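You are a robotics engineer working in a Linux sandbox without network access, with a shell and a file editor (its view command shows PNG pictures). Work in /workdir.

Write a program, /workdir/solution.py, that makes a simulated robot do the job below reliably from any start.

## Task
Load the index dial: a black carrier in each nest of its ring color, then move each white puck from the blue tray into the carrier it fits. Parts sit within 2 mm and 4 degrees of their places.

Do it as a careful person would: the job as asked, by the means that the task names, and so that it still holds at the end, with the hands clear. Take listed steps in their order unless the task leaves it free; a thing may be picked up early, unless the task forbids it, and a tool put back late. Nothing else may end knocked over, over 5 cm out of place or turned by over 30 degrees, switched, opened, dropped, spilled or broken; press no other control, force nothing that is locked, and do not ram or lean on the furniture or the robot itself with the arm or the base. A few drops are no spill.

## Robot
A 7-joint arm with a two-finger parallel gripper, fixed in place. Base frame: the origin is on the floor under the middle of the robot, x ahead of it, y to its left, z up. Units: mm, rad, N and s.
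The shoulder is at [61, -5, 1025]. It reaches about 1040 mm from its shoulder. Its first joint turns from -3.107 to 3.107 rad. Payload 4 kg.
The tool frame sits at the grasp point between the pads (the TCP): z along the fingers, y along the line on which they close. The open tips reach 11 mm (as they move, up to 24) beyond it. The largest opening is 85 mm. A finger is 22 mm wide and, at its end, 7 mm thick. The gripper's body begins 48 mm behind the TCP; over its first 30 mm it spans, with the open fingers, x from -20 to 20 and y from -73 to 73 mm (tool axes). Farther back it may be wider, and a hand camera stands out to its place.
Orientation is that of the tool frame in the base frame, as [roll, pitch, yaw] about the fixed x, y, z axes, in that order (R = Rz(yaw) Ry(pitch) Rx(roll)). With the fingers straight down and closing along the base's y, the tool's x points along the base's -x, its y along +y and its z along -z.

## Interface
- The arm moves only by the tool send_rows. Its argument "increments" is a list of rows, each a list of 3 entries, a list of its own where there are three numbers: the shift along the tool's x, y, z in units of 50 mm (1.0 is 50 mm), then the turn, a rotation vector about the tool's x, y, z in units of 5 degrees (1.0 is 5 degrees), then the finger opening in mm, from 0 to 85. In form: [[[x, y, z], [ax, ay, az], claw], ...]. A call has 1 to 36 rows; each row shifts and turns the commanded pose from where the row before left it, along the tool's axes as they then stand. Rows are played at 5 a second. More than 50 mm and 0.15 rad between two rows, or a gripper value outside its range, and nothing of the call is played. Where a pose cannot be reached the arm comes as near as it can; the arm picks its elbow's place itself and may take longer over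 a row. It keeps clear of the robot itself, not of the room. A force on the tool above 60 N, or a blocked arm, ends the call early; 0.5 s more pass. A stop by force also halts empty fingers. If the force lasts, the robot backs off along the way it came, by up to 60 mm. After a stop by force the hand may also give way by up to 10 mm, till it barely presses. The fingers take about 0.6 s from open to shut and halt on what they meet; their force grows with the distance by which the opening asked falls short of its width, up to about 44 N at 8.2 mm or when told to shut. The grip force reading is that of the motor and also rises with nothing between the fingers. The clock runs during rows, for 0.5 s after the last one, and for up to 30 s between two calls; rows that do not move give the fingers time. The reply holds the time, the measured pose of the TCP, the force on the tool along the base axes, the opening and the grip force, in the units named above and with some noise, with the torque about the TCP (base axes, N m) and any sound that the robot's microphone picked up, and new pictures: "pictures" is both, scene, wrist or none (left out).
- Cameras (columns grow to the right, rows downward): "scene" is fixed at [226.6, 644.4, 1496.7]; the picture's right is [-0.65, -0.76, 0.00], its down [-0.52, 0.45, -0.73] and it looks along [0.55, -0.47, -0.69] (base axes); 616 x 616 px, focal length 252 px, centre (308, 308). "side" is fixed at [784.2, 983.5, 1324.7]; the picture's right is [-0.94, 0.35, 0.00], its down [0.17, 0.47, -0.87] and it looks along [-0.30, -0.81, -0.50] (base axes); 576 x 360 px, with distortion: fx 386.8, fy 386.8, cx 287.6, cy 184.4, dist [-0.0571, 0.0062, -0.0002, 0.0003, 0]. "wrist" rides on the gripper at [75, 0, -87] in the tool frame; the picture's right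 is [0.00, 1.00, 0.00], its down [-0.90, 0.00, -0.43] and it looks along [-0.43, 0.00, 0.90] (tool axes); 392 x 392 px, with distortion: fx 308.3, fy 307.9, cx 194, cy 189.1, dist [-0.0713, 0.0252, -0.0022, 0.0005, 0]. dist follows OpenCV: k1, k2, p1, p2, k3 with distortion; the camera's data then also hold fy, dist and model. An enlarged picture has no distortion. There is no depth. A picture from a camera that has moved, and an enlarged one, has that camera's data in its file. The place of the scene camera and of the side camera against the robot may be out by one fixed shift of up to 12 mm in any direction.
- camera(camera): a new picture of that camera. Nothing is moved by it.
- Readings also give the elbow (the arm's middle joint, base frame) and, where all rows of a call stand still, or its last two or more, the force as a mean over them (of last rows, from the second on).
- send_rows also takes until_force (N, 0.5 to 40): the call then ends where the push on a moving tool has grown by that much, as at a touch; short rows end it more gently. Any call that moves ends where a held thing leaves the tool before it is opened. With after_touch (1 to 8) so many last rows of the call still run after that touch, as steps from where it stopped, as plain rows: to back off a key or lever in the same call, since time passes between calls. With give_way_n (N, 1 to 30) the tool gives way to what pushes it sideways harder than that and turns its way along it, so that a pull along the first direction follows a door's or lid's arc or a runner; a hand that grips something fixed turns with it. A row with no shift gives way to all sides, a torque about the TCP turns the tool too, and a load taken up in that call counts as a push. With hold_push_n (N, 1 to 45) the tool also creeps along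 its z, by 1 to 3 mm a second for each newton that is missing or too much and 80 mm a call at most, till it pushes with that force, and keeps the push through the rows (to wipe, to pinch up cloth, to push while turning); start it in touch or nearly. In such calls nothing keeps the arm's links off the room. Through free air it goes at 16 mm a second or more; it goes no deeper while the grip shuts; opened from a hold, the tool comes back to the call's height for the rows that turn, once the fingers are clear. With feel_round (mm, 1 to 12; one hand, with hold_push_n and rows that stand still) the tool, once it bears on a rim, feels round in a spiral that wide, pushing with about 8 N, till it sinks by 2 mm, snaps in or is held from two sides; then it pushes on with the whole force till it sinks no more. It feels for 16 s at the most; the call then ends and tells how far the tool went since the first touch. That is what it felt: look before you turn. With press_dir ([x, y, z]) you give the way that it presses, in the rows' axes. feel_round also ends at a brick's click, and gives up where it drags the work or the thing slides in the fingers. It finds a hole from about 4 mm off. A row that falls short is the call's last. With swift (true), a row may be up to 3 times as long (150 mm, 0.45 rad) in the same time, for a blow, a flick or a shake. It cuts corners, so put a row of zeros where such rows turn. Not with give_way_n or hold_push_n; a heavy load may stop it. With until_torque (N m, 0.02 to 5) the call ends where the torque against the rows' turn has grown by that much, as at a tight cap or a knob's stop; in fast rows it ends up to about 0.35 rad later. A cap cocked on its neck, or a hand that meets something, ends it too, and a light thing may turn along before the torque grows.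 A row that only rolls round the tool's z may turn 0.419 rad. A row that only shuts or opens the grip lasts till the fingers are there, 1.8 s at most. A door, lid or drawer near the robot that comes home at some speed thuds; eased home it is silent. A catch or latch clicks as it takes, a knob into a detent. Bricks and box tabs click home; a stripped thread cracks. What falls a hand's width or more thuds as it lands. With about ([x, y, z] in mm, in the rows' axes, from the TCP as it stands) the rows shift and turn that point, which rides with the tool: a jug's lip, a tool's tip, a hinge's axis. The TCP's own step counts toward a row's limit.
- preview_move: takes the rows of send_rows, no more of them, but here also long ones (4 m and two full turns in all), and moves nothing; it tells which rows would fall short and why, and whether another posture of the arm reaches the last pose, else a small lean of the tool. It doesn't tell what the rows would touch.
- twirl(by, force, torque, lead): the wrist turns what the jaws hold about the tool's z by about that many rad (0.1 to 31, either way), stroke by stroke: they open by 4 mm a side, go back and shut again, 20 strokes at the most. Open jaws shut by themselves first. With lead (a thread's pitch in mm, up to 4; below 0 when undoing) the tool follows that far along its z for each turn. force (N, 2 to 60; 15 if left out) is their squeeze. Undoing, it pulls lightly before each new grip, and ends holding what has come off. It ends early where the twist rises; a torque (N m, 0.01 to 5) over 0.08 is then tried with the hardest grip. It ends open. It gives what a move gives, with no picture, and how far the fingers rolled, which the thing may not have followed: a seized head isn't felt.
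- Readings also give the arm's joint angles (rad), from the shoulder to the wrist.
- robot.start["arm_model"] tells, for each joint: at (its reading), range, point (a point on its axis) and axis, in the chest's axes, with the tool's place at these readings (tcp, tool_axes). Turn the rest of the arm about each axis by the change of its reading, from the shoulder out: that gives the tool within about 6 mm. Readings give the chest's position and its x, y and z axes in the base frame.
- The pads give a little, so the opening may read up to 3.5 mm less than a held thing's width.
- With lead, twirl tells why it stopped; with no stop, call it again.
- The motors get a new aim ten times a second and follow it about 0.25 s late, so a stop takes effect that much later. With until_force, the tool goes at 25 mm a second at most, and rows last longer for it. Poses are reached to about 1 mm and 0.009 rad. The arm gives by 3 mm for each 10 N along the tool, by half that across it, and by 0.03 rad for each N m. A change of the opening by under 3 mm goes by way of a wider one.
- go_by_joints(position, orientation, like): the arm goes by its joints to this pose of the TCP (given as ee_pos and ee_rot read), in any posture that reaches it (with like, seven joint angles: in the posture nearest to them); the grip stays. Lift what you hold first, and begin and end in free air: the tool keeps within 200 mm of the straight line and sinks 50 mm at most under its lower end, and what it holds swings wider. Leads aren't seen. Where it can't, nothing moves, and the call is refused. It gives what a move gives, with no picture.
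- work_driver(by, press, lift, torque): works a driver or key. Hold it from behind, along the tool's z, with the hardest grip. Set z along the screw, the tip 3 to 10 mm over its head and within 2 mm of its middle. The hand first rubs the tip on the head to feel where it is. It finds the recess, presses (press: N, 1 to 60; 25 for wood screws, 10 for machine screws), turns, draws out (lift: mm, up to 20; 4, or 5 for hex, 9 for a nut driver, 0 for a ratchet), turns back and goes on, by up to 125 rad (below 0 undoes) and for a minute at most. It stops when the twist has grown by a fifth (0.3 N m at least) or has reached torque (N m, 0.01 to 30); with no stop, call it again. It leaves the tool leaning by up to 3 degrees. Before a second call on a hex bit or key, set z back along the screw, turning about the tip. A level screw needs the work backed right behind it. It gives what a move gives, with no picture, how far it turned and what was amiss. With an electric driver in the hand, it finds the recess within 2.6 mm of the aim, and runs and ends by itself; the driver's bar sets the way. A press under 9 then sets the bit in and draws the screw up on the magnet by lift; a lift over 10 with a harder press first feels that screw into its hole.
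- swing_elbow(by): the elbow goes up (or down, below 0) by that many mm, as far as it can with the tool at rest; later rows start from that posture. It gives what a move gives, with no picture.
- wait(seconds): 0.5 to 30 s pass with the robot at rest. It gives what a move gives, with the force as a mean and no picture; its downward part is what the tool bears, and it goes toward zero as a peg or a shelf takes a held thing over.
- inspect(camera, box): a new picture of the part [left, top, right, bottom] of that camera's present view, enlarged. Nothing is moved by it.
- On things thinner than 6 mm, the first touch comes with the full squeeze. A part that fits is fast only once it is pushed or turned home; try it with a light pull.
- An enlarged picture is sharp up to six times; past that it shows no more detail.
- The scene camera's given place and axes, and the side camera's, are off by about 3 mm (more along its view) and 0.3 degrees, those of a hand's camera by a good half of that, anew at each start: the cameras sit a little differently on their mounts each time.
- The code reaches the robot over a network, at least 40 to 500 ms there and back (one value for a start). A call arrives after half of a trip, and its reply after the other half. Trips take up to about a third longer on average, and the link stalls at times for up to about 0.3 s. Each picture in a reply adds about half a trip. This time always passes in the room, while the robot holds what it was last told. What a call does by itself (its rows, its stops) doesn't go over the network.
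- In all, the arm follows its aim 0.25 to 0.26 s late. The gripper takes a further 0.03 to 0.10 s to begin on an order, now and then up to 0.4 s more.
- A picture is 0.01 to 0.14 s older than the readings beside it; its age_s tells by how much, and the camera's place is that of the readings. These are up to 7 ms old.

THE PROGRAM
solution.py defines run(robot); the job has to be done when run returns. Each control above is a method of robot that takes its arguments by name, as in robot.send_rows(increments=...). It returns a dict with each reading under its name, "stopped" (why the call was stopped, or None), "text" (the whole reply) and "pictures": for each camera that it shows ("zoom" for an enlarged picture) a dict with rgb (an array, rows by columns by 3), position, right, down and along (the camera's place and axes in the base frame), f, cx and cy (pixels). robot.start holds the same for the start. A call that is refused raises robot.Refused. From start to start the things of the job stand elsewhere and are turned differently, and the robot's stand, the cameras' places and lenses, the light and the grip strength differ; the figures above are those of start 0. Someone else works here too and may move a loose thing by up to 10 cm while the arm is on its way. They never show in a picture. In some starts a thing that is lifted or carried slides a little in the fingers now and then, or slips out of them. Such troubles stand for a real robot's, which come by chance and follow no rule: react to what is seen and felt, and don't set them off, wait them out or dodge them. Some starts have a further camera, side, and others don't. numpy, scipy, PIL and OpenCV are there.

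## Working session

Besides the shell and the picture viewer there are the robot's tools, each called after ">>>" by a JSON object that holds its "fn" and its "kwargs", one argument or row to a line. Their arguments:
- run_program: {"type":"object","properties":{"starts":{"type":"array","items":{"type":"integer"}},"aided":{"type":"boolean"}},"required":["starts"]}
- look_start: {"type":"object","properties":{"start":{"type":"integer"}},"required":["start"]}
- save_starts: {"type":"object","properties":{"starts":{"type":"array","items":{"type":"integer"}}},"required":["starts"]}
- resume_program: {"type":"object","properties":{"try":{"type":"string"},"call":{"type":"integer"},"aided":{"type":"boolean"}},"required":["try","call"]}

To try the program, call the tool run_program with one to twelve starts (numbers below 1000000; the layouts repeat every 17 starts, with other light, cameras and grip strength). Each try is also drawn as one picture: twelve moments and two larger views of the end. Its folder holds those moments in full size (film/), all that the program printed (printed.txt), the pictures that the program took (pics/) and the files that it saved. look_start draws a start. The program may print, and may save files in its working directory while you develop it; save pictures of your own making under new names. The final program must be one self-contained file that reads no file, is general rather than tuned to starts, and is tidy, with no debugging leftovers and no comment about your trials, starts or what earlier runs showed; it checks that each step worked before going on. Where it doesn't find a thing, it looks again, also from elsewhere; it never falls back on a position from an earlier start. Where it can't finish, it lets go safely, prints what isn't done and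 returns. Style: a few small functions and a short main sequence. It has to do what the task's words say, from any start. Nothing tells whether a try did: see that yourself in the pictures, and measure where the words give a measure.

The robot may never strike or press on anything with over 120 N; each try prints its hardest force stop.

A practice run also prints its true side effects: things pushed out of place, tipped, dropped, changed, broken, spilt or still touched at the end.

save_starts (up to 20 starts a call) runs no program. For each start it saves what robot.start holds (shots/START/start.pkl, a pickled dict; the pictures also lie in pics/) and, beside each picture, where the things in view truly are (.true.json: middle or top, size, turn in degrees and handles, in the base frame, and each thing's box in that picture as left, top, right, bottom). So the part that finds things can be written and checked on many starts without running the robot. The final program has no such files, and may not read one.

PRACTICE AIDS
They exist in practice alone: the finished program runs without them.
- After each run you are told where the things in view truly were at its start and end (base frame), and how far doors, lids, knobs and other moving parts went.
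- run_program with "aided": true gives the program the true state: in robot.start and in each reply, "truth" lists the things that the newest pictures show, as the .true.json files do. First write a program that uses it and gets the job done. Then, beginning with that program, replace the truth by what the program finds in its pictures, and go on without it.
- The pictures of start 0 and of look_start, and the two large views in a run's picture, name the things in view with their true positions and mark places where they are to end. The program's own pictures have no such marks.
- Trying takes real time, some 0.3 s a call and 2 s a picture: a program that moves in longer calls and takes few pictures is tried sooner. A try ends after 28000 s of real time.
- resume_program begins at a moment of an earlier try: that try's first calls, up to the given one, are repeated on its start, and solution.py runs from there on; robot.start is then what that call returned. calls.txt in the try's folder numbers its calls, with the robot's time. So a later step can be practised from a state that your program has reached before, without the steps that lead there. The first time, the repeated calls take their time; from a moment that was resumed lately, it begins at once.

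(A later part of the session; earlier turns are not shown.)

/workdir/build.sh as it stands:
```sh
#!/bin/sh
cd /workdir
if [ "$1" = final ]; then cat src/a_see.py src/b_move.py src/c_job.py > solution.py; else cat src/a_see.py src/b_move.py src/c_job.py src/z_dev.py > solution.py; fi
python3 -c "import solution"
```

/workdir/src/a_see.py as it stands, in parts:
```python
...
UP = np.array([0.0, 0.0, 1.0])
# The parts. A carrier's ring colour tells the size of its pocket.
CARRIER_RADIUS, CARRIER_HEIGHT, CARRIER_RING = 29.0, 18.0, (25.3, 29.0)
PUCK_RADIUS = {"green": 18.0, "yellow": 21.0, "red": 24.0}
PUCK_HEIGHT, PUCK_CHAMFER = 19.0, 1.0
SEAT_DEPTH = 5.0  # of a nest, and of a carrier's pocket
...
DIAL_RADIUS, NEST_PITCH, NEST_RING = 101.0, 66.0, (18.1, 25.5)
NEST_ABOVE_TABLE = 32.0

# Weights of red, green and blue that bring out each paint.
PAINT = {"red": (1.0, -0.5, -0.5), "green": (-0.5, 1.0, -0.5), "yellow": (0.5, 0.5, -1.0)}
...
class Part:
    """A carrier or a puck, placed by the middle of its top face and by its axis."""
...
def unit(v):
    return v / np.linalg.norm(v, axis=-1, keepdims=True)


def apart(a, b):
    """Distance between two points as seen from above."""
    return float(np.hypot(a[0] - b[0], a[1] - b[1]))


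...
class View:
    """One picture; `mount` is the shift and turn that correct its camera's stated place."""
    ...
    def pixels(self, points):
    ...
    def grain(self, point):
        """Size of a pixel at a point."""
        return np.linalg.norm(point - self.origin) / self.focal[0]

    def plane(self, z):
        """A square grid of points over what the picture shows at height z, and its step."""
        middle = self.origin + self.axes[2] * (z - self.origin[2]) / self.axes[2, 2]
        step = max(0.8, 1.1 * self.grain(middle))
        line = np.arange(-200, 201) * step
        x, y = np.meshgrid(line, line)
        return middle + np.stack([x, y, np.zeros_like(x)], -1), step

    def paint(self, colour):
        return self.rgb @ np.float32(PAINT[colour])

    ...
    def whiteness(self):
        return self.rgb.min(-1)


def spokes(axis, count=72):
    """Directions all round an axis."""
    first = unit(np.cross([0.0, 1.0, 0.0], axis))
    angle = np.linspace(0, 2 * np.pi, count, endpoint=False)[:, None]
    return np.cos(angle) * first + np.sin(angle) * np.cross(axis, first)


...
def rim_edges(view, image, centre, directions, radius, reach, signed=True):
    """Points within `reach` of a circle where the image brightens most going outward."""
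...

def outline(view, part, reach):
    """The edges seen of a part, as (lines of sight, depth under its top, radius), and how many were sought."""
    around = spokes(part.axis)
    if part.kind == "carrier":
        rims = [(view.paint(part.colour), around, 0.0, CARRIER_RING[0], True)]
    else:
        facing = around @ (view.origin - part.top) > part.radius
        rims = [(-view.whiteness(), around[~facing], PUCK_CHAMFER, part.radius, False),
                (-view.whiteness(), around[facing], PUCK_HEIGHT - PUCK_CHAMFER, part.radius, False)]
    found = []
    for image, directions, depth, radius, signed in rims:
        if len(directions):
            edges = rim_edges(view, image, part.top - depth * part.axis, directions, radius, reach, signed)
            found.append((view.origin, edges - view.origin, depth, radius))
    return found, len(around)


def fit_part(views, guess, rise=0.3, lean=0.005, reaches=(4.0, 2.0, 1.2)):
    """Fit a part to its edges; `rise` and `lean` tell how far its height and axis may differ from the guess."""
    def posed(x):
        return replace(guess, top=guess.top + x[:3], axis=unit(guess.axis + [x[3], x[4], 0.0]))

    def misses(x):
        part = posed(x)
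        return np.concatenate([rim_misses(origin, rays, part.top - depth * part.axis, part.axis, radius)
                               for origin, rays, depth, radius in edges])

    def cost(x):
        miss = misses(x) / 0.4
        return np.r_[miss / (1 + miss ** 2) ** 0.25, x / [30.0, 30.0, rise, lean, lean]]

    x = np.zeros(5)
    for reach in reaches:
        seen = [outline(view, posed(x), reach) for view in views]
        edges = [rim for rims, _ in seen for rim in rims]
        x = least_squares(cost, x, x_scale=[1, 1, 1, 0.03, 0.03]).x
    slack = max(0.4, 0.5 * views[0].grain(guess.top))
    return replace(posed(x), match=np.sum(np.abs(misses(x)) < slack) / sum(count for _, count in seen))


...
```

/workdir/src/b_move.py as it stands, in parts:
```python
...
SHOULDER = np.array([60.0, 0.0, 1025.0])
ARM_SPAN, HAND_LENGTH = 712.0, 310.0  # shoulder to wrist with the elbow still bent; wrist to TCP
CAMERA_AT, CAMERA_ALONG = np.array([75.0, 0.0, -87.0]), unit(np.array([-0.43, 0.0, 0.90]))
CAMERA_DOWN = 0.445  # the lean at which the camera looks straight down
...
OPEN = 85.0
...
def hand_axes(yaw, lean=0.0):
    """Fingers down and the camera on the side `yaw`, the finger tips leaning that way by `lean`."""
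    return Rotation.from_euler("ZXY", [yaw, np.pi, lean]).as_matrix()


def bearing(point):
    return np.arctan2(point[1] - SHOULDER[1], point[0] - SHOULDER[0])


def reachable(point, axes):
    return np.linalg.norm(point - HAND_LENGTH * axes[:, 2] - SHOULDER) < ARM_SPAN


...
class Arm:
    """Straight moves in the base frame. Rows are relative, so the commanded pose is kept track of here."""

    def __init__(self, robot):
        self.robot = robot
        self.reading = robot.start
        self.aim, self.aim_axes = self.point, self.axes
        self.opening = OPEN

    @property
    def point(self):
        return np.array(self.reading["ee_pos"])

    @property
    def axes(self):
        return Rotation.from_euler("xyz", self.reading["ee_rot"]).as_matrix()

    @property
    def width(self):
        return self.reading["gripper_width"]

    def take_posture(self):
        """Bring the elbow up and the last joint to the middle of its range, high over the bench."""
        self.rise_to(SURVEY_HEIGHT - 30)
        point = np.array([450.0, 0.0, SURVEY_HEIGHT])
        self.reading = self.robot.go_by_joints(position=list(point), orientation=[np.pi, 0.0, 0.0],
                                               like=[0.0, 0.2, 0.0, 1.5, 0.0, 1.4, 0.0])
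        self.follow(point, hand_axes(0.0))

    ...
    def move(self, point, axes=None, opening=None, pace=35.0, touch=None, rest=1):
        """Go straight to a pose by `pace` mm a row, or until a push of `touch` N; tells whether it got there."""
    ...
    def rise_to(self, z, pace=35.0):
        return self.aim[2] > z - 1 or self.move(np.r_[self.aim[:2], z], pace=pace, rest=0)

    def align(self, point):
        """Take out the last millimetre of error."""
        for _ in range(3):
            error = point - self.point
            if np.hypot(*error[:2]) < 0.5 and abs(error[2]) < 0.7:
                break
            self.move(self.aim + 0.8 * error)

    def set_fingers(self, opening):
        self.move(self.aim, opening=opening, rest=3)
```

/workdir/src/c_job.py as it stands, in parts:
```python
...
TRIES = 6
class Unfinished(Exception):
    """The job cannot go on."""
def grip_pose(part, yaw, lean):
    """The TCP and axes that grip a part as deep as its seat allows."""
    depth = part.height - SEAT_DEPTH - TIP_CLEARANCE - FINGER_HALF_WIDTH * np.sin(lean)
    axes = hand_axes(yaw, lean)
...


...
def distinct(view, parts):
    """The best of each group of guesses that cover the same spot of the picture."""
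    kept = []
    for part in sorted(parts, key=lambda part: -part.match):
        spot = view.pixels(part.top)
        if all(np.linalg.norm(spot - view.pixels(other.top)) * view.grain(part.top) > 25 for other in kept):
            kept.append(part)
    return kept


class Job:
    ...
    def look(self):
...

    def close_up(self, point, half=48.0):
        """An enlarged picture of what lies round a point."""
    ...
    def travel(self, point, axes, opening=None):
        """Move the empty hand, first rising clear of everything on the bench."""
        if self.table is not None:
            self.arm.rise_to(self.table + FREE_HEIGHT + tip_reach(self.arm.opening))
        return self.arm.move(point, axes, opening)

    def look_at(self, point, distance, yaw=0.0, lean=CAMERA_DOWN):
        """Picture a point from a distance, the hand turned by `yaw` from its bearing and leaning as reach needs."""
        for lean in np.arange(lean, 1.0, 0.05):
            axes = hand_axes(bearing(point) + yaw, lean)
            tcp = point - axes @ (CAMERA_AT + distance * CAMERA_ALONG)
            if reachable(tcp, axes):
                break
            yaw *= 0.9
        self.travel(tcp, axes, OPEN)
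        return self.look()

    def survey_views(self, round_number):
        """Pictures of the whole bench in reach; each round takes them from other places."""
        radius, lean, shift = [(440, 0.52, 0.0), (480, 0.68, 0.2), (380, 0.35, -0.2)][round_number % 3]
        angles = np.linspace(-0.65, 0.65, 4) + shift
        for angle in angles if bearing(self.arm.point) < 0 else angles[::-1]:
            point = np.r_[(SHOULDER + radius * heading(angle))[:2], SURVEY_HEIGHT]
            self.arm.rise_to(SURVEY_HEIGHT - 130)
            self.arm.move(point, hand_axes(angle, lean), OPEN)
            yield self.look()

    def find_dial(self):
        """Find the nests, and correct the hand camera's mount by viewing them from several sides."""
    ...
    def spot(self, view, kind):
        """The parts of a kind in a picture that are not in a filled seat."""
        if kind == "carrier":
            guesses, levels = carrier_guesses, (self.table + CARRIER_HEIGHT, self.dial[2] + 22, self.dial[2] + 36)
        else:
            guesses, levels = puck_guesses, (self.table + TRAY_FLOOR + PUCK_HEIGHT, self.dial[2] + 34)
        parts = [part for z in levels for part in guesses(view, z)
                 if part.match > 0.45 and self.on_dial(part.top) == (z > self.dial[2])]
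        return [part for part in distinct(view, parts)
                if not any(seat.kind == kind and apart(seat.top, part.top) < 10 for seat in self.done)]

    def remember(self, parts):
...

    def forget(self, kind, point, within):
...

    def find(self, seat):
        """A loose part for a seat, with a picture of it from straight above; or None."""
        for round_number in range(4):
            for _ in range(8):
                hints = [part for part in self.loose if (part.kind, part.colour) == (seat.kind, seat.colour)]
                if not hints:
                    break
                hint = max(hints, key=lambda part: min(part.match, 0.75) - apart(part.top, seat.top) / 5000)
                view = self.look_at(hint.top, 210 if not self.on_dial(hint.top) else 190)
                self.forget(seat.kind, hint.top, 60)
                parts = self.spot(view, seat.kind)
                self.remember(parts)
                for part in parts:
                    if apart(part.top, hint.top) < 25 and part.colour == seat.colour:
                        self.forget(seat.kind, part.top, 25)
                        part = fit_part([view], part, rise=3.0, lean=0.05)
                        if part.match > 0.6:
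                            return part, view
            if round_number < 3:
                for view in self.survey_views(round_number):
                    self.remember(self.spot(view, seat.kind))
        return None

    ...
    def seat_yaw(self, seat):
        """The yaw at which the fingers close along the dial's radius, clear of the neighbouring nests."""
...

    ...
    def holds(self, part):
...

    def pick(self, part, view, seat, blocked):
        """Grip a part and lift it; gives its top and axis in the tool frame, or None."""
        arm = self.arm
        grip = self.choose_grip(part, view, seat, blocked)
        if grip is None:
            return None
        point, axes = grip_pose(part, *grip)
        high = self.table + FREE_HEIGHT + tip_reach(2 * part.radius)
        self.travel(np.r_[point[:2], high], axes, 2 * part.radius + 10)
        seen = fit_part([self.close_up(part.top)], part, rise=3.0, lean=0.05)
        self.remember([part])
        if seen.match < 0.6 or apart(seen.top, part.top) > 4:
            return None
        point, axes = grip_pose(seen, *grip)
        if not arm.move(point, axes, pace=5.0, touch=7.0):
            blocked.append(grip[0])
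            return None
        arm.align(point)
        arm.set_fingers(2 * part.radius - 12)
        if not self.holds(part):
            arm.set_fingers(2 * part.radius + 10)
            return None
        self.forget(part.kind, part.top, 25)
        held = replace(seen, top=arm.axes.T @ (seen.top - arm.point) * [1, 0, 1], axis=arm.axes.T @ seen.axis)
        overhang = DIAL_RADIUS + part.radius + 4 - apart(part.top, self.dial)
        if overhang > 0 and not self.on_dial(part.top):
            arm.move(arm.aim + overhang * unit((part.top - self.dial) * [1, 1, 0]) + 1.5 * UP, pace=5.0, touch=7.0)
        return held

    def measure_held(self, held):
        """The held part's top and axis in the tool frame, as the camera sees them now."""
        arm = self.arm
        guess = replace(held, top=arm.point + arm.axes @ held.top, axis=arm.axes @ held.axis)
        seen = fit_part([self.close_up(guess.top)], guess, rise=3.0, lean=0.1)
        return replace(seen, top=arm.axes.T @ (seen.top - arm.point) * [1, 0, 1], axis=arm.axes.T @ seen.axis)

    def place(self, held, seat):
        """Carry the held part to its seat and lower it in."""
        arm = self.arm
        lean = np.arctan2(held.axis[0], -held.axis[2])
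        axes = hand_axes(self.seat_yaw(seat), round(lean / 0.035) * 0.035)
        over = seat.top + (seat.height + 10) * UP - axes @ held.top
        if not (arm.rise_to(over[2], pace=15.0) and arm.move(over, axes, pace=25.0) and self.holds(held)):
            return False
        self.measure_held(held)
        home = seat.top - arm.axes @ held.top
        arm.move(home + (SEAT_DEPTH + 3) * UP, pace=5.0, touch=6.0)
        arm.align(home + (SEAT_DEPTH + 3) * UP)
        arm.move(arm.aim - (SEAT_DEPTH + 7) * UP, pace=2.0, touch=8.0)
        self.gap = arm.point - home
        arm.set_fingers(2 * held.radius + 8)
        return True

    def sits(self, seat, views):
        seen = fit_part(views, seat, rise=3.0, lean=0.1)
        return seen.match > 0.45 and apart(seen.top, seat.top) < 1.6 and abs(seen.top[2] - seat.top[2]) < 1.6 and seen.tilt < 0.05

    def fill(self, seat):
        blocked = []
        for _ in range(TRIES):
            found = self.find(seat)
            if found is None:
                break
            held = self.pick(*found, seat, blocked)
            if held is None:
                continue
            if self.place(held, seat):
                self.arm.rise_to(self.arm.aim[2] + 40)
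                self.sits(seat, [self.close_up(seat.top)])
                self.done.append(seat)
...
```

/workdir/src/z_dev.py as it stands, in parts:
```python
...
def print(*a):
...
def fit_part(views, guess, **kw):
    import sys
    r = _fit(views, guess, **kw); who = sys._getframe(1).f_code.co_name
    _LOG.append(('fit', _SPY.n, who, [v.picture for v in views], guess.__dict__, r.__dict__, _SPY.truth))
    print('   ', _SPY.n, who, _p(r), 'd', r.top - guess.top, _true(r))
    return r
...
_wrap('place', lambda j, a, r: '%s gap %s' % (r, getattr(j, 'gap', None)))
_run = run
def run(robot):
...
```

```bash
cd /workdir; sed -i 's/(25.3, 29.0)/(25.6, 29.0)/' src/a_see.py; cat > ev.py <<'E'
import sys,pickle,glob,collections; sys.path.insert(0,'src')
import a_see; from a_see import *
np.set_printoptions(precision=2,suppress=True,linewidth=200)
def entries(pats):
    for pat in pats:
        for f in sorted(glob.glob(f'runs/{pat}/log.pkl')):
            log=pickle.load(open(f,'rb'))
            m=[e for e in log if e[0]=='dial'][-1][1][1]
            for e in log:
                if e[0]=='fit': yield f,e[1],e[2],[View(p,m) for p in e[3]],Part(**e[4]),Part(**e[5]),e[6]
if __name__=='__main__':
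    S=collections.defaultdict(list)
    for f,n,who,views,g,old,truth in entries(sys.argv[1:]):
        r=fit_part(views,g,rise=3.0,lean=0.1 if who in('sits','measure_held') else 0.05)
        th=[t for t in truth or [] if 'test '+g.kind in t['name']]
        if not th: continue
        t=min(th,key=lambda t:apart(t['centre'],r.top))
        d=r.top-r.axis*r.height/2-t['centre']
        if np.linalg.norm(d)>6: print('big',f,n,who,d,r.match); continue
        fw=unit((views[0].origin-r.top)*[1,1,0])
        S[g.kind,who].append([d@fw,d@np.cross(UP,fw),d[2],np.degrees((r.axis@fw)),np.degrees(r.axis@np.cross(UP,fw)),r.match])
    for k,v in sorted(S.items()): print(k,len(v),'mean',np.mean(v,0),'sd',np.std(v,0),'minmatch %.2f'%np.min(v,0)[5])
E
python3 ev.py '005*' '006*'; grep -h place runs/006*/dev.txt | sed 's/.*gap//' | tr '\n' ' '; sed -n 2,9p runs/006_start2/dev.txt | cut -c1-130; grep -B4 -A5 '!!' runs/006_start1/dev.txt | cut -c1-130
```

```text
big runs/006_start2/log.pkl 233 sits [-0.16 -0.6   6.61] 0.5972222222222222
big runs/006_start4/log.pkl 244 sits [2.65 0.76 7.76] 0.625
('carrier', 'find') 32 mean [ 0.46 -0.01 -0.89 -0.03 -0.01  1.  ] sd [0.49 0.58 0.83 0.09 0.06 0.  ] minmatch 1.00
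('carrier', 'measure_held') 24 mean [ 0.34  0.    0.54 -0.09  0.28  1.  ] sd [0.57 0.5  0.35 0.27 0.44 0.  ] minmatch 1.00
('carrier', 'pick') 32 mean [ 0.29 -0.23  0.78 -0.09  0.09  1.  ] sd [0.5  0.58 0.3  0.11 0.15 0.  ] minmatch 1.00
('carrier', 'sits') 24 mean [ 0.24 -0.06  0.58 -0.05  0.12  1.  ] sd [0.46 0.53 0.24 0.15 0.15 0.  ] minmatch 1.00
('puck', 'find') 25 mean [ 0.34  0.23  0.36 -0.11 -0.04  0.99] sd [0.45 0.52 0.62 0.24 0.18 0.03] minmatch 0.85
('puck', 'measure_held') 24 mean [-0.09  0.05 -0.45  1.4   1.25  0.81] sd [0.6  0.61 0.47 3.01 2.16 0.05] minmatch 0.62
('puck', 'pick') 25 mean [-0.33  0.07  0.13  0.67 -0.28  0.93] sd [0.63 0.42 0.42 0.82 0.34 0.06] minmatch 0.71
('puck', 'sits') 22 mean [-0.79  0.14  0.06  1.03 -0.84  0.85] sd [0.68 0.57 0.92 7.89 1.98 0.07] minmatch 0.68
 [0.7 0.3 3. ]  [-0.1  0.7  3.1]  [-0.3 -0.9  2.9]  [-0.1 -0.1  2.9]  [-0.6 -0.1  3. ]  [-0.3  0.   2.4]  [ 0.3  0.3 -0.8]  [ 0.7 -0.2 -0.6]  [ 0.7 -0.2 -0.6]  [ 0.4 -0.2  0.3]  [ 0.5 -0.8 -0.2]  [ 0.5 -0.4 -0.6]  [ 0.2  0.4 -0.6]  [-0.  -0.3  3.2]  [-0.3  0.8  3. ]  [ 0.3 -0.1  3.1]  [ 0.2 -0.3  2.9]  [0.3 0.7 2.6]  [ 0.1 -0.2  2.8]  [ 0.5 -0.4 -1. ]  [ 0.6  0.1 -1. ]  [ 0.1 -0.3 -1.5]  [ 0.3  0.3 -1.6]  [ 1.3 -0.6 -0.5]  [ 0.4  0.2 -0.4]  [0.3 0.2 2.9]  [0.1 0.5 2.3]  [-0.3 -0.8  3.1]  [ 0.4 -0.4  2.6]  [-0.2  0.1  2.6]  [ 0.8 -0.2  2.7]  [ 0.4 -0.2  0.5]  [0.9 0.2 0. ]  [ 0.9 -0.4  0.1]  [ 0.6  0.  -0.2]  [ 0.2 -0.4  0.2]  [ 0.  -0.2  0.4]     25 find c g [581.   54.1 815.7] t0.0 m1.00 d [0.  0.1 2.5]  true-d [-0.   0.1  2.7] t0
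  25 56 choose_grip yaw -7 lean 0 j [-0.098, 0.37, -0.253, 2.018, 0.29, 0.335, -0.262]
    27 pick c g [582.1  54.3 815.9] t0.2 m1.00 d [1.1 0.2 0.3]  true-d [1.1 0.2 2.9] t0
  31 68 pick None w 67.9
    36 find c g [645.6  57.4 815.5] t0.1 m1.00 d [ 0.2 -0.2  2.2]  true-d [-0.4  0.4  2.5] t0
  36 74 choose_grip yaw -7 lean 0 j [-0.082, 0.489, -0.248, 1.813, 0.29, 0.422, -0.253]
    38 pick c g [646.3  57.5 816.2] t0.2 m1.00 d [0.7 0.1 0.7]  true-d [0.4 0.5 3.2] t0
  43 88 pick c g [-0.2  0.  10. ] t0.2 m1.00 w 57.1
    167 find p r [ 502.9 -264.1  818.1] t0.1 m1.00 d [ 0.4  0.1 -0.1]  true-d [ 0.9 -0.1  0.6] t0
  167 291 choose_grip yaw -38 lean 0 j [-0.52, 0.328, 0.031, 2.049, -0.047, 0.323, 0.049]
    169 pick p r [ 502.2 -263.3  817.2] t1.1 m0.93 d [-0.7  0.8 -0.9]  true-d [ 0.4  0.6 -0.3] t0
  172 302 pick p r [0.1 0.  9.8] t0.9 m0.93 w 47.3
  !! 174 send_rows 304.3 [504.5, -256.9, 896.2] 36.2 ['stopped in row 2: the held thing left the tool; the commanded pose is now t
  174 304 place False gap [ 0.7 -0.2 -0.6]
    178 find p r [ 502.  -262.5  818.2] t0.1 m1.00 d [ 0.1  0.4 -0. ]  true-d [ 0.9 -0.5  0.7] t0
  178 308 choose_grip yaw -45 lean 0 j [-0.492, 0.326, 0.049, 2.066, -0.051, 0.304, 0.054]
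    180 pick p r [ 501.6 -261.7  817.6] t1.3 m0.93 d [-0.4  0.8 -0.6]  true-d [0.7 0.1 0.1] t0
  185 321 pick p r [-0.4 -0.  10.1] t1.2 m0.93 w 47.9
```

```bash
cd /workdir; python3 - <<'E'
import re
s=open('src/a_see.py').read()
s=s.replace("(25.6, 29.0)","(25.7, 29.0)")
s=s.replace('''def outline(view, part, reach):
    """The edges seen of a part, as (lines of sight, depth under its top, radius), and how many were sought."""
    around = spokes(part.axis)
    if part.kind == "carrier":
        rims = [(view.paint(part.colour), around, 0.0, CARRIER_RING[0], True)]
    else:
        facing = around @ (view.origin - part.top) > part.radius
        rims = [(-view.whiteness(), around[~facing], PUCK_CHAMFER, part.radius, False),
                (-view.whiteness(), around[facing], PUCK_HEIGHT - PUCK_CHAMFER, part.radius, False)]
    found = []
    for image, directions, depth, radius, signed in rims:
        if len(directions):
            edges = rim_edges(view, image, part.top - depth * part.axis, directions, radius, reach, signed)
            found.append((view.origin, edges - view.origin, depth, radius))
    return found, len(around)


def fit_part(views, guess, rise=0.3, lean=0.005, reaches=(4.0, 2.0, 1.2)):
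''','''def outline(view, part, reach, sunk):
    """The edges seen of a part, as (camera, lines of sight, depth under its top, radius, number sought)."""
    around = spokes(part.axis)
    if part.kind == "carrier":
        image, rims = view.paint(part.colour), [(around, 0.0, CARRIER_RING[0])]
    else:
        facing = around @ (view.origin - part.top) > part.radius
        image, rims = view.whiteness(), [(around[~facing], PUCK_CHAMFER, part.radius)]
        if facing.any() and not sunk:
            rims.append((around[facing], PUCK_HEIGHT - PUCK_CHAMFER, part.radius))
    found = []
    for directions, depth, radius in rims:
        centre = part.top - depth * part.axis
        edges = rim_edges(view, image, centre, directions, radius, reach, signed=part.kind == "carrier")
        found.append((view.origin, edges - view.origin, depth, radius, len(directions)))
    return found


def fit_part(views, guess, rise=3.0, lean=0.05, sunk=False, reaches=(4.0, 2.0, 1.2)):
''')
s=s.replace("for origin, rays, depth, radius in edges])","for origin, rays, depth, radius, _ in edges])")
s=s.replace('''        seen = [outline(view, posed(x), reach) for view in views]
        edges = [rim for rims, _ in seen for rim in rims]
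''','''        edges = [rim for view in views for rim in outline(view, posed(x), reach, sunk)]
''')
s=s.replace("sum(count for _, count in seen))","sum(rim[-1] for rim in edges))")
open('src/a_see.py','w').write(s)

s=open('src/b_move.py').read()
s=s.replace('''    return np.linalg.norm(point - HAND_LENGTH * axes[:, 2] - SHOULDER) < ARM_SPAN
''','''    wrist = point - HAND_LENGTH * axes[:, 2]
    return apart(wrist, SHOULDER) > ARM_FOLDED and np.linalg.norm(wrist - SHOULDER) < ARM_SPAN
''')
s=s.replace('''ARM_SPAN, HAND_LENGTH = 712.0, 310.0  # shoulder to wrist with the elbow still bent; wrist to TCP
''','''ARM_FOLDED, ARM_SPAN = 280.0, 712.0  # the least and the most that is asked from shoulder to wrist
HAND_LENGTH = 310.0  # wrist to TCP
''')
s=s.replace('''    def take_posture(self):''','''    @property
    def cramped(self):
        """Whether the elbow has swung far aside or a rolling joint is near its end."""
        joints = np.abs(self.reading["joint angles"])
        return joints[2] > 1.0 or joints[4] > 1.8 or joints[6] > 2.7

    def take_posture(self):''')
open('src/b_move.py','w').write(s)

s=open('src/c_job.py').read()
s=s.replace('''        if self.table is not None:
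            self.arm.rise_to(''','''        if self.arm.cramped:
            self.arm.take_posture()
        if self.table is not None:
            self.arm.rise_to(''')
a=s.index("    def look_at("); b=s.index("    def survey_views")
s=s[:a]+'''    def face(self, point, distance, yaw=0.0, lean=CAMERA_DOWN):
        """Point the camera at a point, the hand turned by `yaw` from its bearing and leaning as near `lean` as reach allows."""
        for change in sorted(np.arange(-0.8, 0.81, 0.05), key=abs):
            axes = hand_axes(bearing(point) + yaw, np.clip(lean + change, -0.1, 0.9))
            tcp = point - axes @ (CAMERA_AT + distance * CAMERA_ALONG)
            if reachable(tcp, axes):
                return self.travel(tcp, axes, OPEN)
        return False

    def look_at(self, *args):
        self.face(*args)
        return self.look()

'''+s[b:]
s=s.replace("part = fit_part([view], part, rise=3.0, lean=0.05)","part = fit_part([view], part)")
s=s.replace('''        return [part for part in distinct(view, parts)
                if not any(seat.kind == kind and apart(seat.top, part.top) < 10 for seat in self.done)]
''','''        taken = [seat.top for seat in self.done if seat.kind == kind] + [self.dial + HUB_HEIGHT * UP]
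        return [part for part in distinct(view, parts)
                if all(view.gap(part.top, point) > 4 for point in taken)]
''')
s=s.replace('''        spot = view.pixels(part.top)
        if all(np.linalg.norm(spot - view.pixels(other.top)) * view.grain(part.top) > 25 for other in kept):
''','''        if all(view.gap(part.top, other.top) > 25 for other in kept):
''')
a=s.index("        seen = fit_part([self.close_up(part.top)], part"); b=s.index("        self.forget(part.kind, part.top, 25)\n        held")
s=s[:a]+'''        self.remember([part])
        seen = self.see_again(part)
        if seen is None:
            return None
        point, axes = grip_pose(seen, *grip)
        if not arm.move(point, axes, pace=5.0, touch=7.0):
            blocked.append(grip[0])
            return None
        arm.align(point)
        if self.see_again(seen) is None:
            return None
        arm.set_fingers(2 * part.radius - 12)
        if not self.holds(part):
            arm.set_fingers(2 * part.radius + 10)
            return None
'''+s[b:]
s=s.replace('''    def pick(self''','''    def see_again(self, part):
        """The part as a close-up shows it, or None if it is no longer there."""
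        seen = fit_part([self.close_up(part.top)], part)
        return seen if seen.match > 0.5 and apart(seen.top, part.top) < 4 else None

    def pick(self''')
a=s.index("    def measure_held")
s=s[:a]+'''    def measure_held(self, held):
        """The held part's top and axis in the tool frame, as the camera sees them now."""
        arm = self.arm
        guess = replace(held, top=arm.point + arm.axes @ held.top, axis=arm.axes @ held.axis)
        seen = fit_part([self.close_up(guess.top)], guess, lean=0.1 if held.kind == "carrier" else 0.02)
        return replace(seen, top=arm.axes.T @ (seen.top - arm.point) * [1, 0, 1], axis=arm.axes.T @ seen.axis)

    def level_axes(self, held, seat):
        """The hand's axes that hold the part upright over its seat."""
        return hand_axes(self.seat_yaw(seat), np.arctan2(held.axis[0], -held.axis[2]))

    def place(self, held, seat):
        """Carry the held part to its seat, lower it in and let go; False if it is lost on the way."""
        arm = self.arm
        for attempt in range(3):
            axes = self.level_axes(held, seat)
            over = seat.top + (seat.height + 10) * UP - axes @ held.top
            if not (arm.rise_to(over[2], pace=15.0) and arm.move(over, axes, pace=25.0) and self.holds(held)):
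                return False
            held = self.measure_held(held)
            axes = self.level_axes(held, seat)
            home = seat.top - axes @ held.top
            arm.move(home + (SEAT_DEPTH + 3) * UP, axes, pace=5.0, touch=6.0)
            arm.align(seat.top - arm.axes @ held.top + (SEAT_DEPTH + 3) * UP)
            arm.move(arm.aim - (SEAT_DEPTH + 7) * UP, pace=2.0, touch=8.0)
            self.gap = arm.point - home
            if arm.point[2] - home[2] < 2.0:
                break
        arm.set_fingers(2 * held.radius + 8)
        return True

    def sits(self, seat, views):
        seen = fit_part(views, seat, lean=0.1, sunk=True)
        return seen.match > 0.45 and apart(seen.top, seat.top) < 1.6 and abs(seen.top[2] - seat.top[2]) < 1.6 and seen.tilt < 0.05

    def fill(self, seat):
        blocked = []
        for _ in range(TRIES):
            found = self.find(seat)
            if found is None:
                break
            held = self.pick(*found, seat, blocked)
            if held is None:
                continue
            if self.place(held, seat):
                self.arm.rise_to(self.arm.aim[2] + 40, pace=15.0)
                self.arm.move(self.arm.aim, opening=OPEN)
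                views = [self.close_up(seat.top)]
                self.face(seat.top, 170)
                self.sits(seat, views + [self.close_up(seat.top)])
                self.done.append(seat)
                return
            self.remember([replace(held, top=np.r_[self.arm.point[:2], self.table + held.height], axis=UP)])
            self.look()
        raise Unfinished(f"no {seat.colour} {seat.kind} could be seated")

    def check_dial(self):
        views = [self.look_at(self.dial + 20 * UP, 240, yaw, lean) for yaw, lean in ((1.3, 0.1), (0.0, 0.6), (-1.3, 0.1))]
        return [self.sits(seat, views) for seat in self.done]


def run(robot):
    job = Job(robot)
    try:
        job.arm.take_posture()
        job.find_dial()
        for kind in ("carrier", "puck"):
            for seat in job.seats[kind]:
                job.fill(seat)
        job.check_dial()
    except Unfinished as reason:
        print("Not done:", reason)
    job.arm.rise_to(job.table + 200)
'''
open('src/c_job.py','w').write(s)
s=open('src/a_see.py').read()
s=s.replace('''    def plane(self, z):''','''    def gap(self, point, other):
        """How far apart two points look, in mm at the first."""
        return np.linalg.norm(self.pixels(point) - self.pixels(other)) * self.grain(point)

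    def plane(self, z):''')
s=s.replace("NEST_ABOVE_TABLE = 32.0\n","NEST_ABOVE_TABLE = 32.0\nHUB_HEIGHT = 7.0  # above the nests' floors\n")
open('src/a_see.py','w').write(s)
s=open('src/z_dev.py').read()
s=s.replace("_LOG.append(('fit', _SPY.n, who, [v.picture for v in views], guess.__dict__, r.__dict__, _SPY.truth))","_LOG.append(('fit', _SPY.n, who, [v.picture for v in views], guess.__dict__, r.__dict__, _SPY.truth, kw))")
s=s.replace("_run = run","_tp = Arm.take_posture\ndef _tp2(self):\n    print('posture', _SPY.n, self.reading['joint angles']); _tp(self)\nArm.take_posture = _tp2\n_run = run")
open('src/z_dev.py','w').write(s)
E
./build.sh; python3 - <<'E'
import pickle
log=pickle.load(open('/workdir/runs/006_start3/log.pkl','rb'))
seen={}
for e in log:
    if e[0]=='call':
        for t in e[4].get('truth') or []:
            if 'test' not in t['name']: seen[t['name'],tuple(t['centre'])]=(t.get('size'),t.get('foot_top_z'))
for k,v in seen.items(): print(k,v)
E
```

```text
('infeed tray', (491.0, -116.0, 800.0)) ([226.0, 176.0, 10.0], [795.0, 805.0])
('notepad', (715.0, -30.0, 799.0)) ([105.0, 148.0, 8.0], [795.0, 803.0])
('rubber stamp', (720.0, -210.0, 834.0)) ([62.0, 32.0, 78.0], [795.0, 873.0])
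('puck', (873.0, 186.0, 808.0)) ([76.0, 76.0, 19.0], [799.0, 818.0])
('ring gauge', (705.0, 430.0, 802.0)) ([120.0, 120.0, 14.0], [795.0, 809.0])
('puck', (705.0, 650.0, 804.0)) ([76.0, 76.0, 19.0], [795.0, 814.0])
('zero button', (839.0, 535.0, 874.0)) (None, None)
```

>>> {"fn": "run_program", "kwargs": {
  "starts": [3,5,6,7,8,9],
  "aided": true
}}

```text
start 3: the program ran to its end; ended at 479 s after 335 calls; force stops 0; side effects: none; picture: runs/007_start3/film.png
truly, at the start (base frame, mm): small test carrier middle [527.0, 339.0, 804.0], turned -102.0 degrees; small test puck middle [426.0, -120.0, 808.0], turned -58.0 degrees; medium test carrier middle [454.0, 231.0, 804.0], turned 22.0 degrees; medium test puck middle [553.0, -189.0, 808.0], turned 33.0 degrees; large test carrier middle [456.0, 535.0, 804.0], turned -2.0 degrees; large test puck middle [445.0, -49.0, 808.0], turned -85.0 degrees; small test carrier middle [547.0, 428.0, 804.0], turned 88.0 degrees; small test puck middle [547.0, -27.0, 808.0], turned -52.0 degrees; medium test carrier middle [592.0, 246.0, 804.0], turned -37.0 degrees; medium test puck middle [531.0, -114.0, 808.0], turned -85.0 degrees; large test carrier middle [434.0, 343.0, 804.0], turned 11.0 degrees; large test puck middle [459.0, -195.0, 808.0], turned -85.0 degrees; infeed tray middle [491.0, -116.0, 800.0], turned -85.0 degrees
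truly, at the end (base frame, mm): small test carrier middle [504.0, 32.0, 836.0], turned 140.0 degrees; small test puck middle [503.0, 32.0, 849.0], turned -70.0 degrees; medium test carrier middle [447.0, 131.0, 836.0], turned -31.0 degrees; medium test puck middle [562.0, 66.0, 849.0], turned 121.0 degrees; large test carrier middle [562.0, 132.0, 836.0], turned -174.0 degrees; large test puck middle [562.0, 132.0, 849.0], turned -94.0 degrees; small test carrier middle [505.0, 164.0, 836.0], turned -36.0 degrees; small test puck middle [504.0, 164.0, 849.0], turned -10.0 degrees; medium test carrier middle [562.0, 65.0, 836.0], turned 72.0 degrees; medium test puck middle [448.0, 131.0, 849.0], turned 19.0 degrees; large test carrier middle [447.0, 66.0, 836.0], turned -166.0 degrees; large test puck middle [447.0, 66.0, 849.0], turned -96.0 degrees; infeed tray middle [491.0, -116.0, 800.0], turned -85.0 degrees; notepad middle [715.0, -30.0, 799.0], turned -87.0 degrees; rubber stamp middle [720.0, -210.0, 834.0], turned -90.0 degrees; puck middle [873.0, 186.0, 808.0], turned -90.0 degrees
truly, parts that move: bench scale tare button slides from 0 (shut) to 2 (open) mm: -0 at the start, -0 to -0 on the way, -0 at the end; zero button slides from 0 (shut) to 4 (open) mm: -0 at the start, -0 to -0 on the way, -0 at the end; read button slides from 0 (shut) to 4 (open) mm: -0 at the start, -0 to -0 on the way, -0 at the end

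start 5: the program ran to its end; ended at 489 s after 317 calls; force stops 0; side effects: none; picture: runs/007_start5/film.png
truly, at the start (base frame, mm): small test carrier middle [663.0, 81.0, 804.0], turned 71.0 degrees; small test puck middle [558.0, -258.0, 808.0], turned -92.0 degrees; medium test carrier middle [647.0, 280.0, 804.0], turned 176.0 degrees; medium test puck middle [615.0, -334.0, 808.0], turned -9.0 degrees; large test carrier middle [502.0, 368.0, 804.0], turned -102.0 degrees; large test puck middle [560.0, -184.0, 808.0], turned -92.0 degrees; small test carrier middle [652.0, 173.0, 804.0], turned -58.0 degrees; small test puck middle [640.0, -187.0, 808.0], turned -92.0 degrees; medium test carrier middle [664.0, 371.0, 804.0], turned -104.0 degrees; medium test puck middle [638.0, -260.0, 808.0], turned -92.0 degrees; large test carrier middle [541.0, 157.0, 804.0], turned -50.0 degrees; large test puck middle [555.0, -331.0, 808.0], turned -92.0 degrees
truly, at the end (base frame, mm): small test carrier middle [605.0, -118.0, 836.0], turned 56.0 degrees; small test puck middle [604.0, -118.0, 849.0], turned -65.0 degrees; medium test carrier middle [661.0, -85.0, 836.0], turned -95.0 degrees; medium test puck middle [662.0, -85.0, 849.0], turned 119.0 degrees; large test carrier middle [662.0, -20.0, 836.0], turned -176.0 degrees; large test puck middle [662.0, -20.0, 849.0], turned 153.0 degrees; small test carrier middle [605.0, 14.0, 836.0], turned -22.0 degrees; small test puck middle [604.0, 14.0, 849.0], turned -35.0 degrees; medium test carrier middle [547.0, -19.0, 836.0], turned -15.0 degrees; medium test puck middle [546.0, -19.0, 849.0], turned -9.0 degrees; large test carrier middle [547.0, -86.0, 836.0],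 turned 179.0 degrees; large test puck middle [547.0, -85.0, 849.0], turned -96.0 degrees; infeed tray middle [598.0, -256.0, 800.0], turned -92.0 degrees; notepad middle [815.0, -180.0, 799.0], turned -87.0 degrees; rubber stamp middle [820.0, -360.0, 834.0], turned -90.0 degrees; bench scale tare button middle [954.0, -215.0, 814.0], slid to -0.0 (shut 0.0, open 2.0)
truly, parts that move: bench scale tare button slides from 0 (shut) to 2 (open) mm: -0 at the start, -0 to -0 on the way, -0 at the end; zero button slides from 0 (shut) to 4 (open) mm: -0 at the start, -0 to -0 on the way, -0 at the end; read button slides from 0 (shut) to 4 (open) mm: -0 at the start, -0 to -0 on the way, -0 at the end

start 6: the program ran to its end; ended at 453 s after 291 calls; force stops 0; side effects: none; picture: runs/007_start6/film.png
truly, at the start (base frame, mm): small test carrier middle [482.0, 315.0, 804.0], turned 178.0 degrees; small test puck middle [420.0, -318.0, 808.0], turned -78.0 degrees; medium test carrier middle [459.0, 91.0, 804.0], turned -173.0 degrees; medium test puck middle [514.0, -373.0, 808.0], turned -78.0 degrees; large test carrier middle [481.0, 195.0, 804.0], turned -25.0 degrees; large test puck middle [405.0, -246.0, 808.0], turned -78.0 degrees; small test carrier middle [362.0, 17.0, 804.0], turned 136.0 degrees; small test puck middle [493.0, -215.0, 808.0], turned 11.0 degrees; medium test carrier middle [549.0, 43.0, 804.0], turned -52.0 degrees; medium test puck middle [522.0, -302.0, 808.0], turned 1.0 degrees; large test carrier middle [396.0, 311.0, 804.0], turned 122.0 degrees; large test puck middle [436.0, -390.0, 808.0], turned -78.0 degrees; infeed tray middle [459.0, -307.0, 800.0], turned -78.0 degrees
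truly, at the end (base frame, mm): small test carrier middle [454.0, -36.0, 836.0], turned -136.0 degrees; small test puck middle [455.0, -169.0, 849.0], turned -36.0 degrees; medium test carrier middle [398.0, -69.0, 836.0], turned -65.0 degrees; medium test puck middle [512.0, -135.0, 849.0], turned 36.0 degrees; large test carrier middle [397.0, -135.0, 836.0], turned -73.0 degrees; large test puck middle [511.0, -70.0, 849.0], turned -95.0 degrees; small test carrier middle [455.0, -169.0, 836.0], turned 140.0 degrees; small test puck middle [454.0, -37.0, 849.0], turned 78.0 degrees; medium test carrier middle [512.0, -135.0, 836.0], turned 40.0 degrees; medium test puck middle [398.0, -69.0, 849.0], turned 57.0 degrees; large test carrier middle [511.0, -70.0, 836.0], turned -48.0 degrees; large test puck middle [397.0, -135.0, 849.0], turned -84.0 degrees; infeed tray middle [459.0, -307.0, 800.0], turned -78.0 degrees; notepad middle [665.0, -230.0, 799.0], turned -87.0 degrees; rubber stamp middle [670.0, -410.0, 834.0], turned -90.0 degrees; bench scale tare button middle [804.0, -265.0, 814.0], slid to -0.0 (shut 0.0, open 2.0)
truly, parts that move: zero button slides from 0 (shut) to 4 (open) mm: -0 at the start, -0 to -0 on the way, -0 at the end; bench scale tare button slides from 0 (shut) to 2 (open) mm: -0 at the start, -0 to -0 on the way, -0 at the end; read button slides from 0 (shut) to 4 (open) mm: -0 at the start, -0 to -0 on the way, -0 at the end

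start 7: the program ran to its end; ended at 470 s after 309 calls; force stops 0; side effects: none; picture: runs/007_start7/film.png
truly, at the start (base frame, mm): small test carrier middle [698.0, 403.0, 804.0], turned 52.0 degrees; small test puck middle [628.0, -272.0, 808.0], turned -90.0 degrees; medium test carrier middle [607.0, 113.0, 804.0], turned 119.0 degrees; medium test puck middle [728.0, -340.0, 808.0], turned 123.0 degrees; large test carrier middle [574.0, 249.0, 804.0], turned -79.0 degrees; large test puck middle [619.0, -183.0, 808.0], turned -77.0 degrees; small test carrier middle [704.0, 217.0, 804.0], turned 160.0 degrees; small test puck middle [708.0, -198.0, 808.0], turned -90.0 degrees; medium test carrier middle [740.0, 102.0, 804.0], turned -86.0 degrees; medium test puck middle [698.0, -266.0, 808.0], turned -49.0 degrees; large test carrier middle [591.0, 337.0, 804.0], turned 174.0 degrees; large test puck middle [628.0, -345.0, 808.0], turned -90.0 degrees
truly, at the end (base frame, mm): small test carrier middle [654.0, 14.0, 836.0], turned -18.0 degrees; small test puck middle [654.0, -118.0, 849.0], turned -65.0 degrees; medium test carrier middle [597.0, -19.0, 836.0], turned 100.0 degrees; medium test puck middle [712.0, -85.0, 849.0], turned -157.0 degrees; large test carrier middle [597.0, -84.0, 836.0], turned 128.0 degrees; large test puck middle [712.0, -18.0, 849.0], turned -178.0 degrees; small test carrier middle [654.0, -118.0, 836.0], turned -135.0 degrees; small test puck middle [654.0, 14.0, 849.0], turned -28.0 degrees; medium test carrier middle [712.0, -85.0, 836.0], turned 41.0 degrees; medium test puck middle [598.0, -19.0, 849.0], turned 48.0 degrees; large test carrier middle [711.0, -19.0, 836.0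], turned -1.0 degrees; large test puck middle [597.0, -84.0, 849.0], turned -89.0 degrees; infeed tray middle [668.0, -269.0, 800.0], turned -90.0 degrees; notepad middle [865.0, -180.0, 799.0], turned -87.0 degrees; rubber stamp middle [870.0, -360.0, 834.0], turned -90.0 degrees; puck middle [1023.0, 36.0, 808.0], turned -90.0 degrees
truly, parts that move: emergency stop knob slides from 0 (shut) to 8 (open) mm: 0 at the start, 0 to 0 on the way, 0 at the end

start 8: the program ran to its end; ended at 438 s after 306 calls; force stops 0; side effects: none; picture: runs/007_start8/film.png
truly, at the start (base frame, mm): small test carrier middle [556.0, 180.0, 804.0], turned -19.0 degrees; small test puck middle [435.0, -255.0, 808.0], turned -90.0 degrees; medium test carrier middle [615.0, 69.0, 804.0], turned -110.0 degrees; medium test puck middle [522.0, -307.0, 808.0], turned 97.0 degrees; large test carrier middle [427.0, 435.0, 804.0], turned -20.0 degrees; large test puck middle [455.0, -174.0, 808.0], turned 17.0 degrees; small test carrier middle [510.0, 334.0, 804.0], turned -89.0 degrees; small test puck middle [515.0, -181.0, 808.0], turned -90.0 degrees; medium test carrier middle [445.0, 150.0, 804.0], turned 21.0 degrees; medium test puck middle [520.0, -242.0, 808.0], turned 94.0 degrees; large test carrier middle [428.0, 253.0, 804.0], turned -89.0 degrees; large test puck middle [436.0, -329.0, 808.0], turned -90.0 degrees
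truly, at the end (base frame, mm): small test carrier middle [503.0, -68.0, 836.0], turned -114.0 degrees; small test puck middle [503.0, -67.0, 849.0], turned -56.0 degrees; medium test carrier middle [562.0, -35.0, 836.0], turned -110.0 degrees; medium test puck middle [562.0, -35.0, 849.0], turned -170.0 degrees; large test carrier middle [562.0, 31.0, 836.0], turned 163.0 degrees; large test puck middle [561.0, 31.0, 849.0], turned 34.0 degrees; small test carrier middle [505.0, 64.0, 836.0], turned -43.0 degrees; small test puck middle [504.0, 64.0, 849.0], turned -46.0 degrees; medium test carrier middle [447.0, 31.0, 836.0], turned 119.0 degrees; medium test puck middle [448.0, 32.0, 849.0], turned -178.0 degrees; large test carrier middle [447.0, -35.0, 836.0], turned 123.0 degrees; large test puck middle [447.0, -35.0, 849.0], turned -87.0 degrees; notepad middle [715.0, -130.0, 799.0], turned -87.0 degrees; infeed tray middle [475.0, -253.0, 800.0], turned -90.0 degrees; rubber stamp middle [720.0, -310.0, 834.0], turned -90.0 degrees; puck middle [873.0, 86.0, 808.0], turned -90.0 degrees
truly, parts that move: zero button slides from 0 (shut) to 4 (open) mm: -0 at the start, -0 to -0 on the way, -0 at the end; read button slides from 0 (shut) to 4 (open) mm: -0 at the start, -0 to -0 on the way, -0 at the end

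start 9: the program ran to its end; ended at 471 s after 300 calls; force stops 0; side effects: none; picture: runs/007_start9/film.png
truly, at the start (base frame, mm): small test carrier middle [710.0, 71.0, 804.0], turned -8.0 degrees; small test puck middle [570.0, -337.0, 808.0], turned -102.0 degrees; medium test carrier middle [664.0, 301.0, 804.0], turned -144.0 degrees; medium test puck middle [633.0, -426.0, 808.0], turned -102.0 degrees; large test carrier middle [558.0, 317.0, 804.0], turned 143.0 degrees; large test puck middle [585.0, -265.0, 808.0], turned -102.0 degrees; small test carrier middle [651.0, 191.0, 804.0], turned 68.0 degrees; small test puck middle [645.0, -293.0, 808.0], turned 81.0 degrees; medium test carrier middle [539.0, 48.0, 804.0], turned 154.0 degrees; medium test puck middle [649.0, -365.0, 808.0], turned 26.0 degrees; large test carrier middle [534.0, 184.0, 804.0], turned -109.0 degrees; large test puck middle [555.0, -409.0, 808.0], turned -102.0 degrees
truly, at the end (base frame, mm): small test carrier middle [605.0, -168.0, 836.0], turned 61.0 degrees; small test puck middle [605.0, -168.0, 849.0], turned -68.0 degrees; medium test carrier middle [547.0, -70.0, 836.0], turned -28.0 degrees; medium test puck middle [661.0, -134.0, 849.0], turned 28.0 degrees; large test carrier middle [662.0, -69.0, 836.0], turned -32.0 degrees; large test puck middle [662.0, -69.0, 849.0], turned -90.0 degrees; small test carrier middle [605.0, -36.0, 836.0], turned 132.0 degrees; small test puck middle [605.0, -35.0, 849.0], turned 107.0 degrees; medium test carrier middle [661.0, -135.0, 836.0], turned 159.0 degrees; medium test puck middle [547.0, -69.0, 849.0], turned 140.0 degrees; large test carrier middle [547.0, -135.0, 836.0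], turned 87.0 degrees; large test puck middle [546.0, -136.0, 849.0], turned -89.0 degrees; infeed tray middle [609.0, -343.0, 800.0], turned -102.0 degrees; notepad middle [815.0, -230.0, 799.0], turned -87.0 degrees; rubber stamp middle [820.0, -410.0, 834.0], turned -90.0 degrees; bench scale tare button middle [954.0, -265.0, 814.0], slid to -0.0 (shut 0.0, open 2.0)
truly, parts that move: bench scale tare button slides from 0 (shut) to 2 (open) mm: -0 at the start, -0 to -0 on the way, -0 at the end; emergency stop knob slides from 0 (shut) to 8 (open) mm: 0 at the start, 0 to 0 on the way, 0 at the end
```

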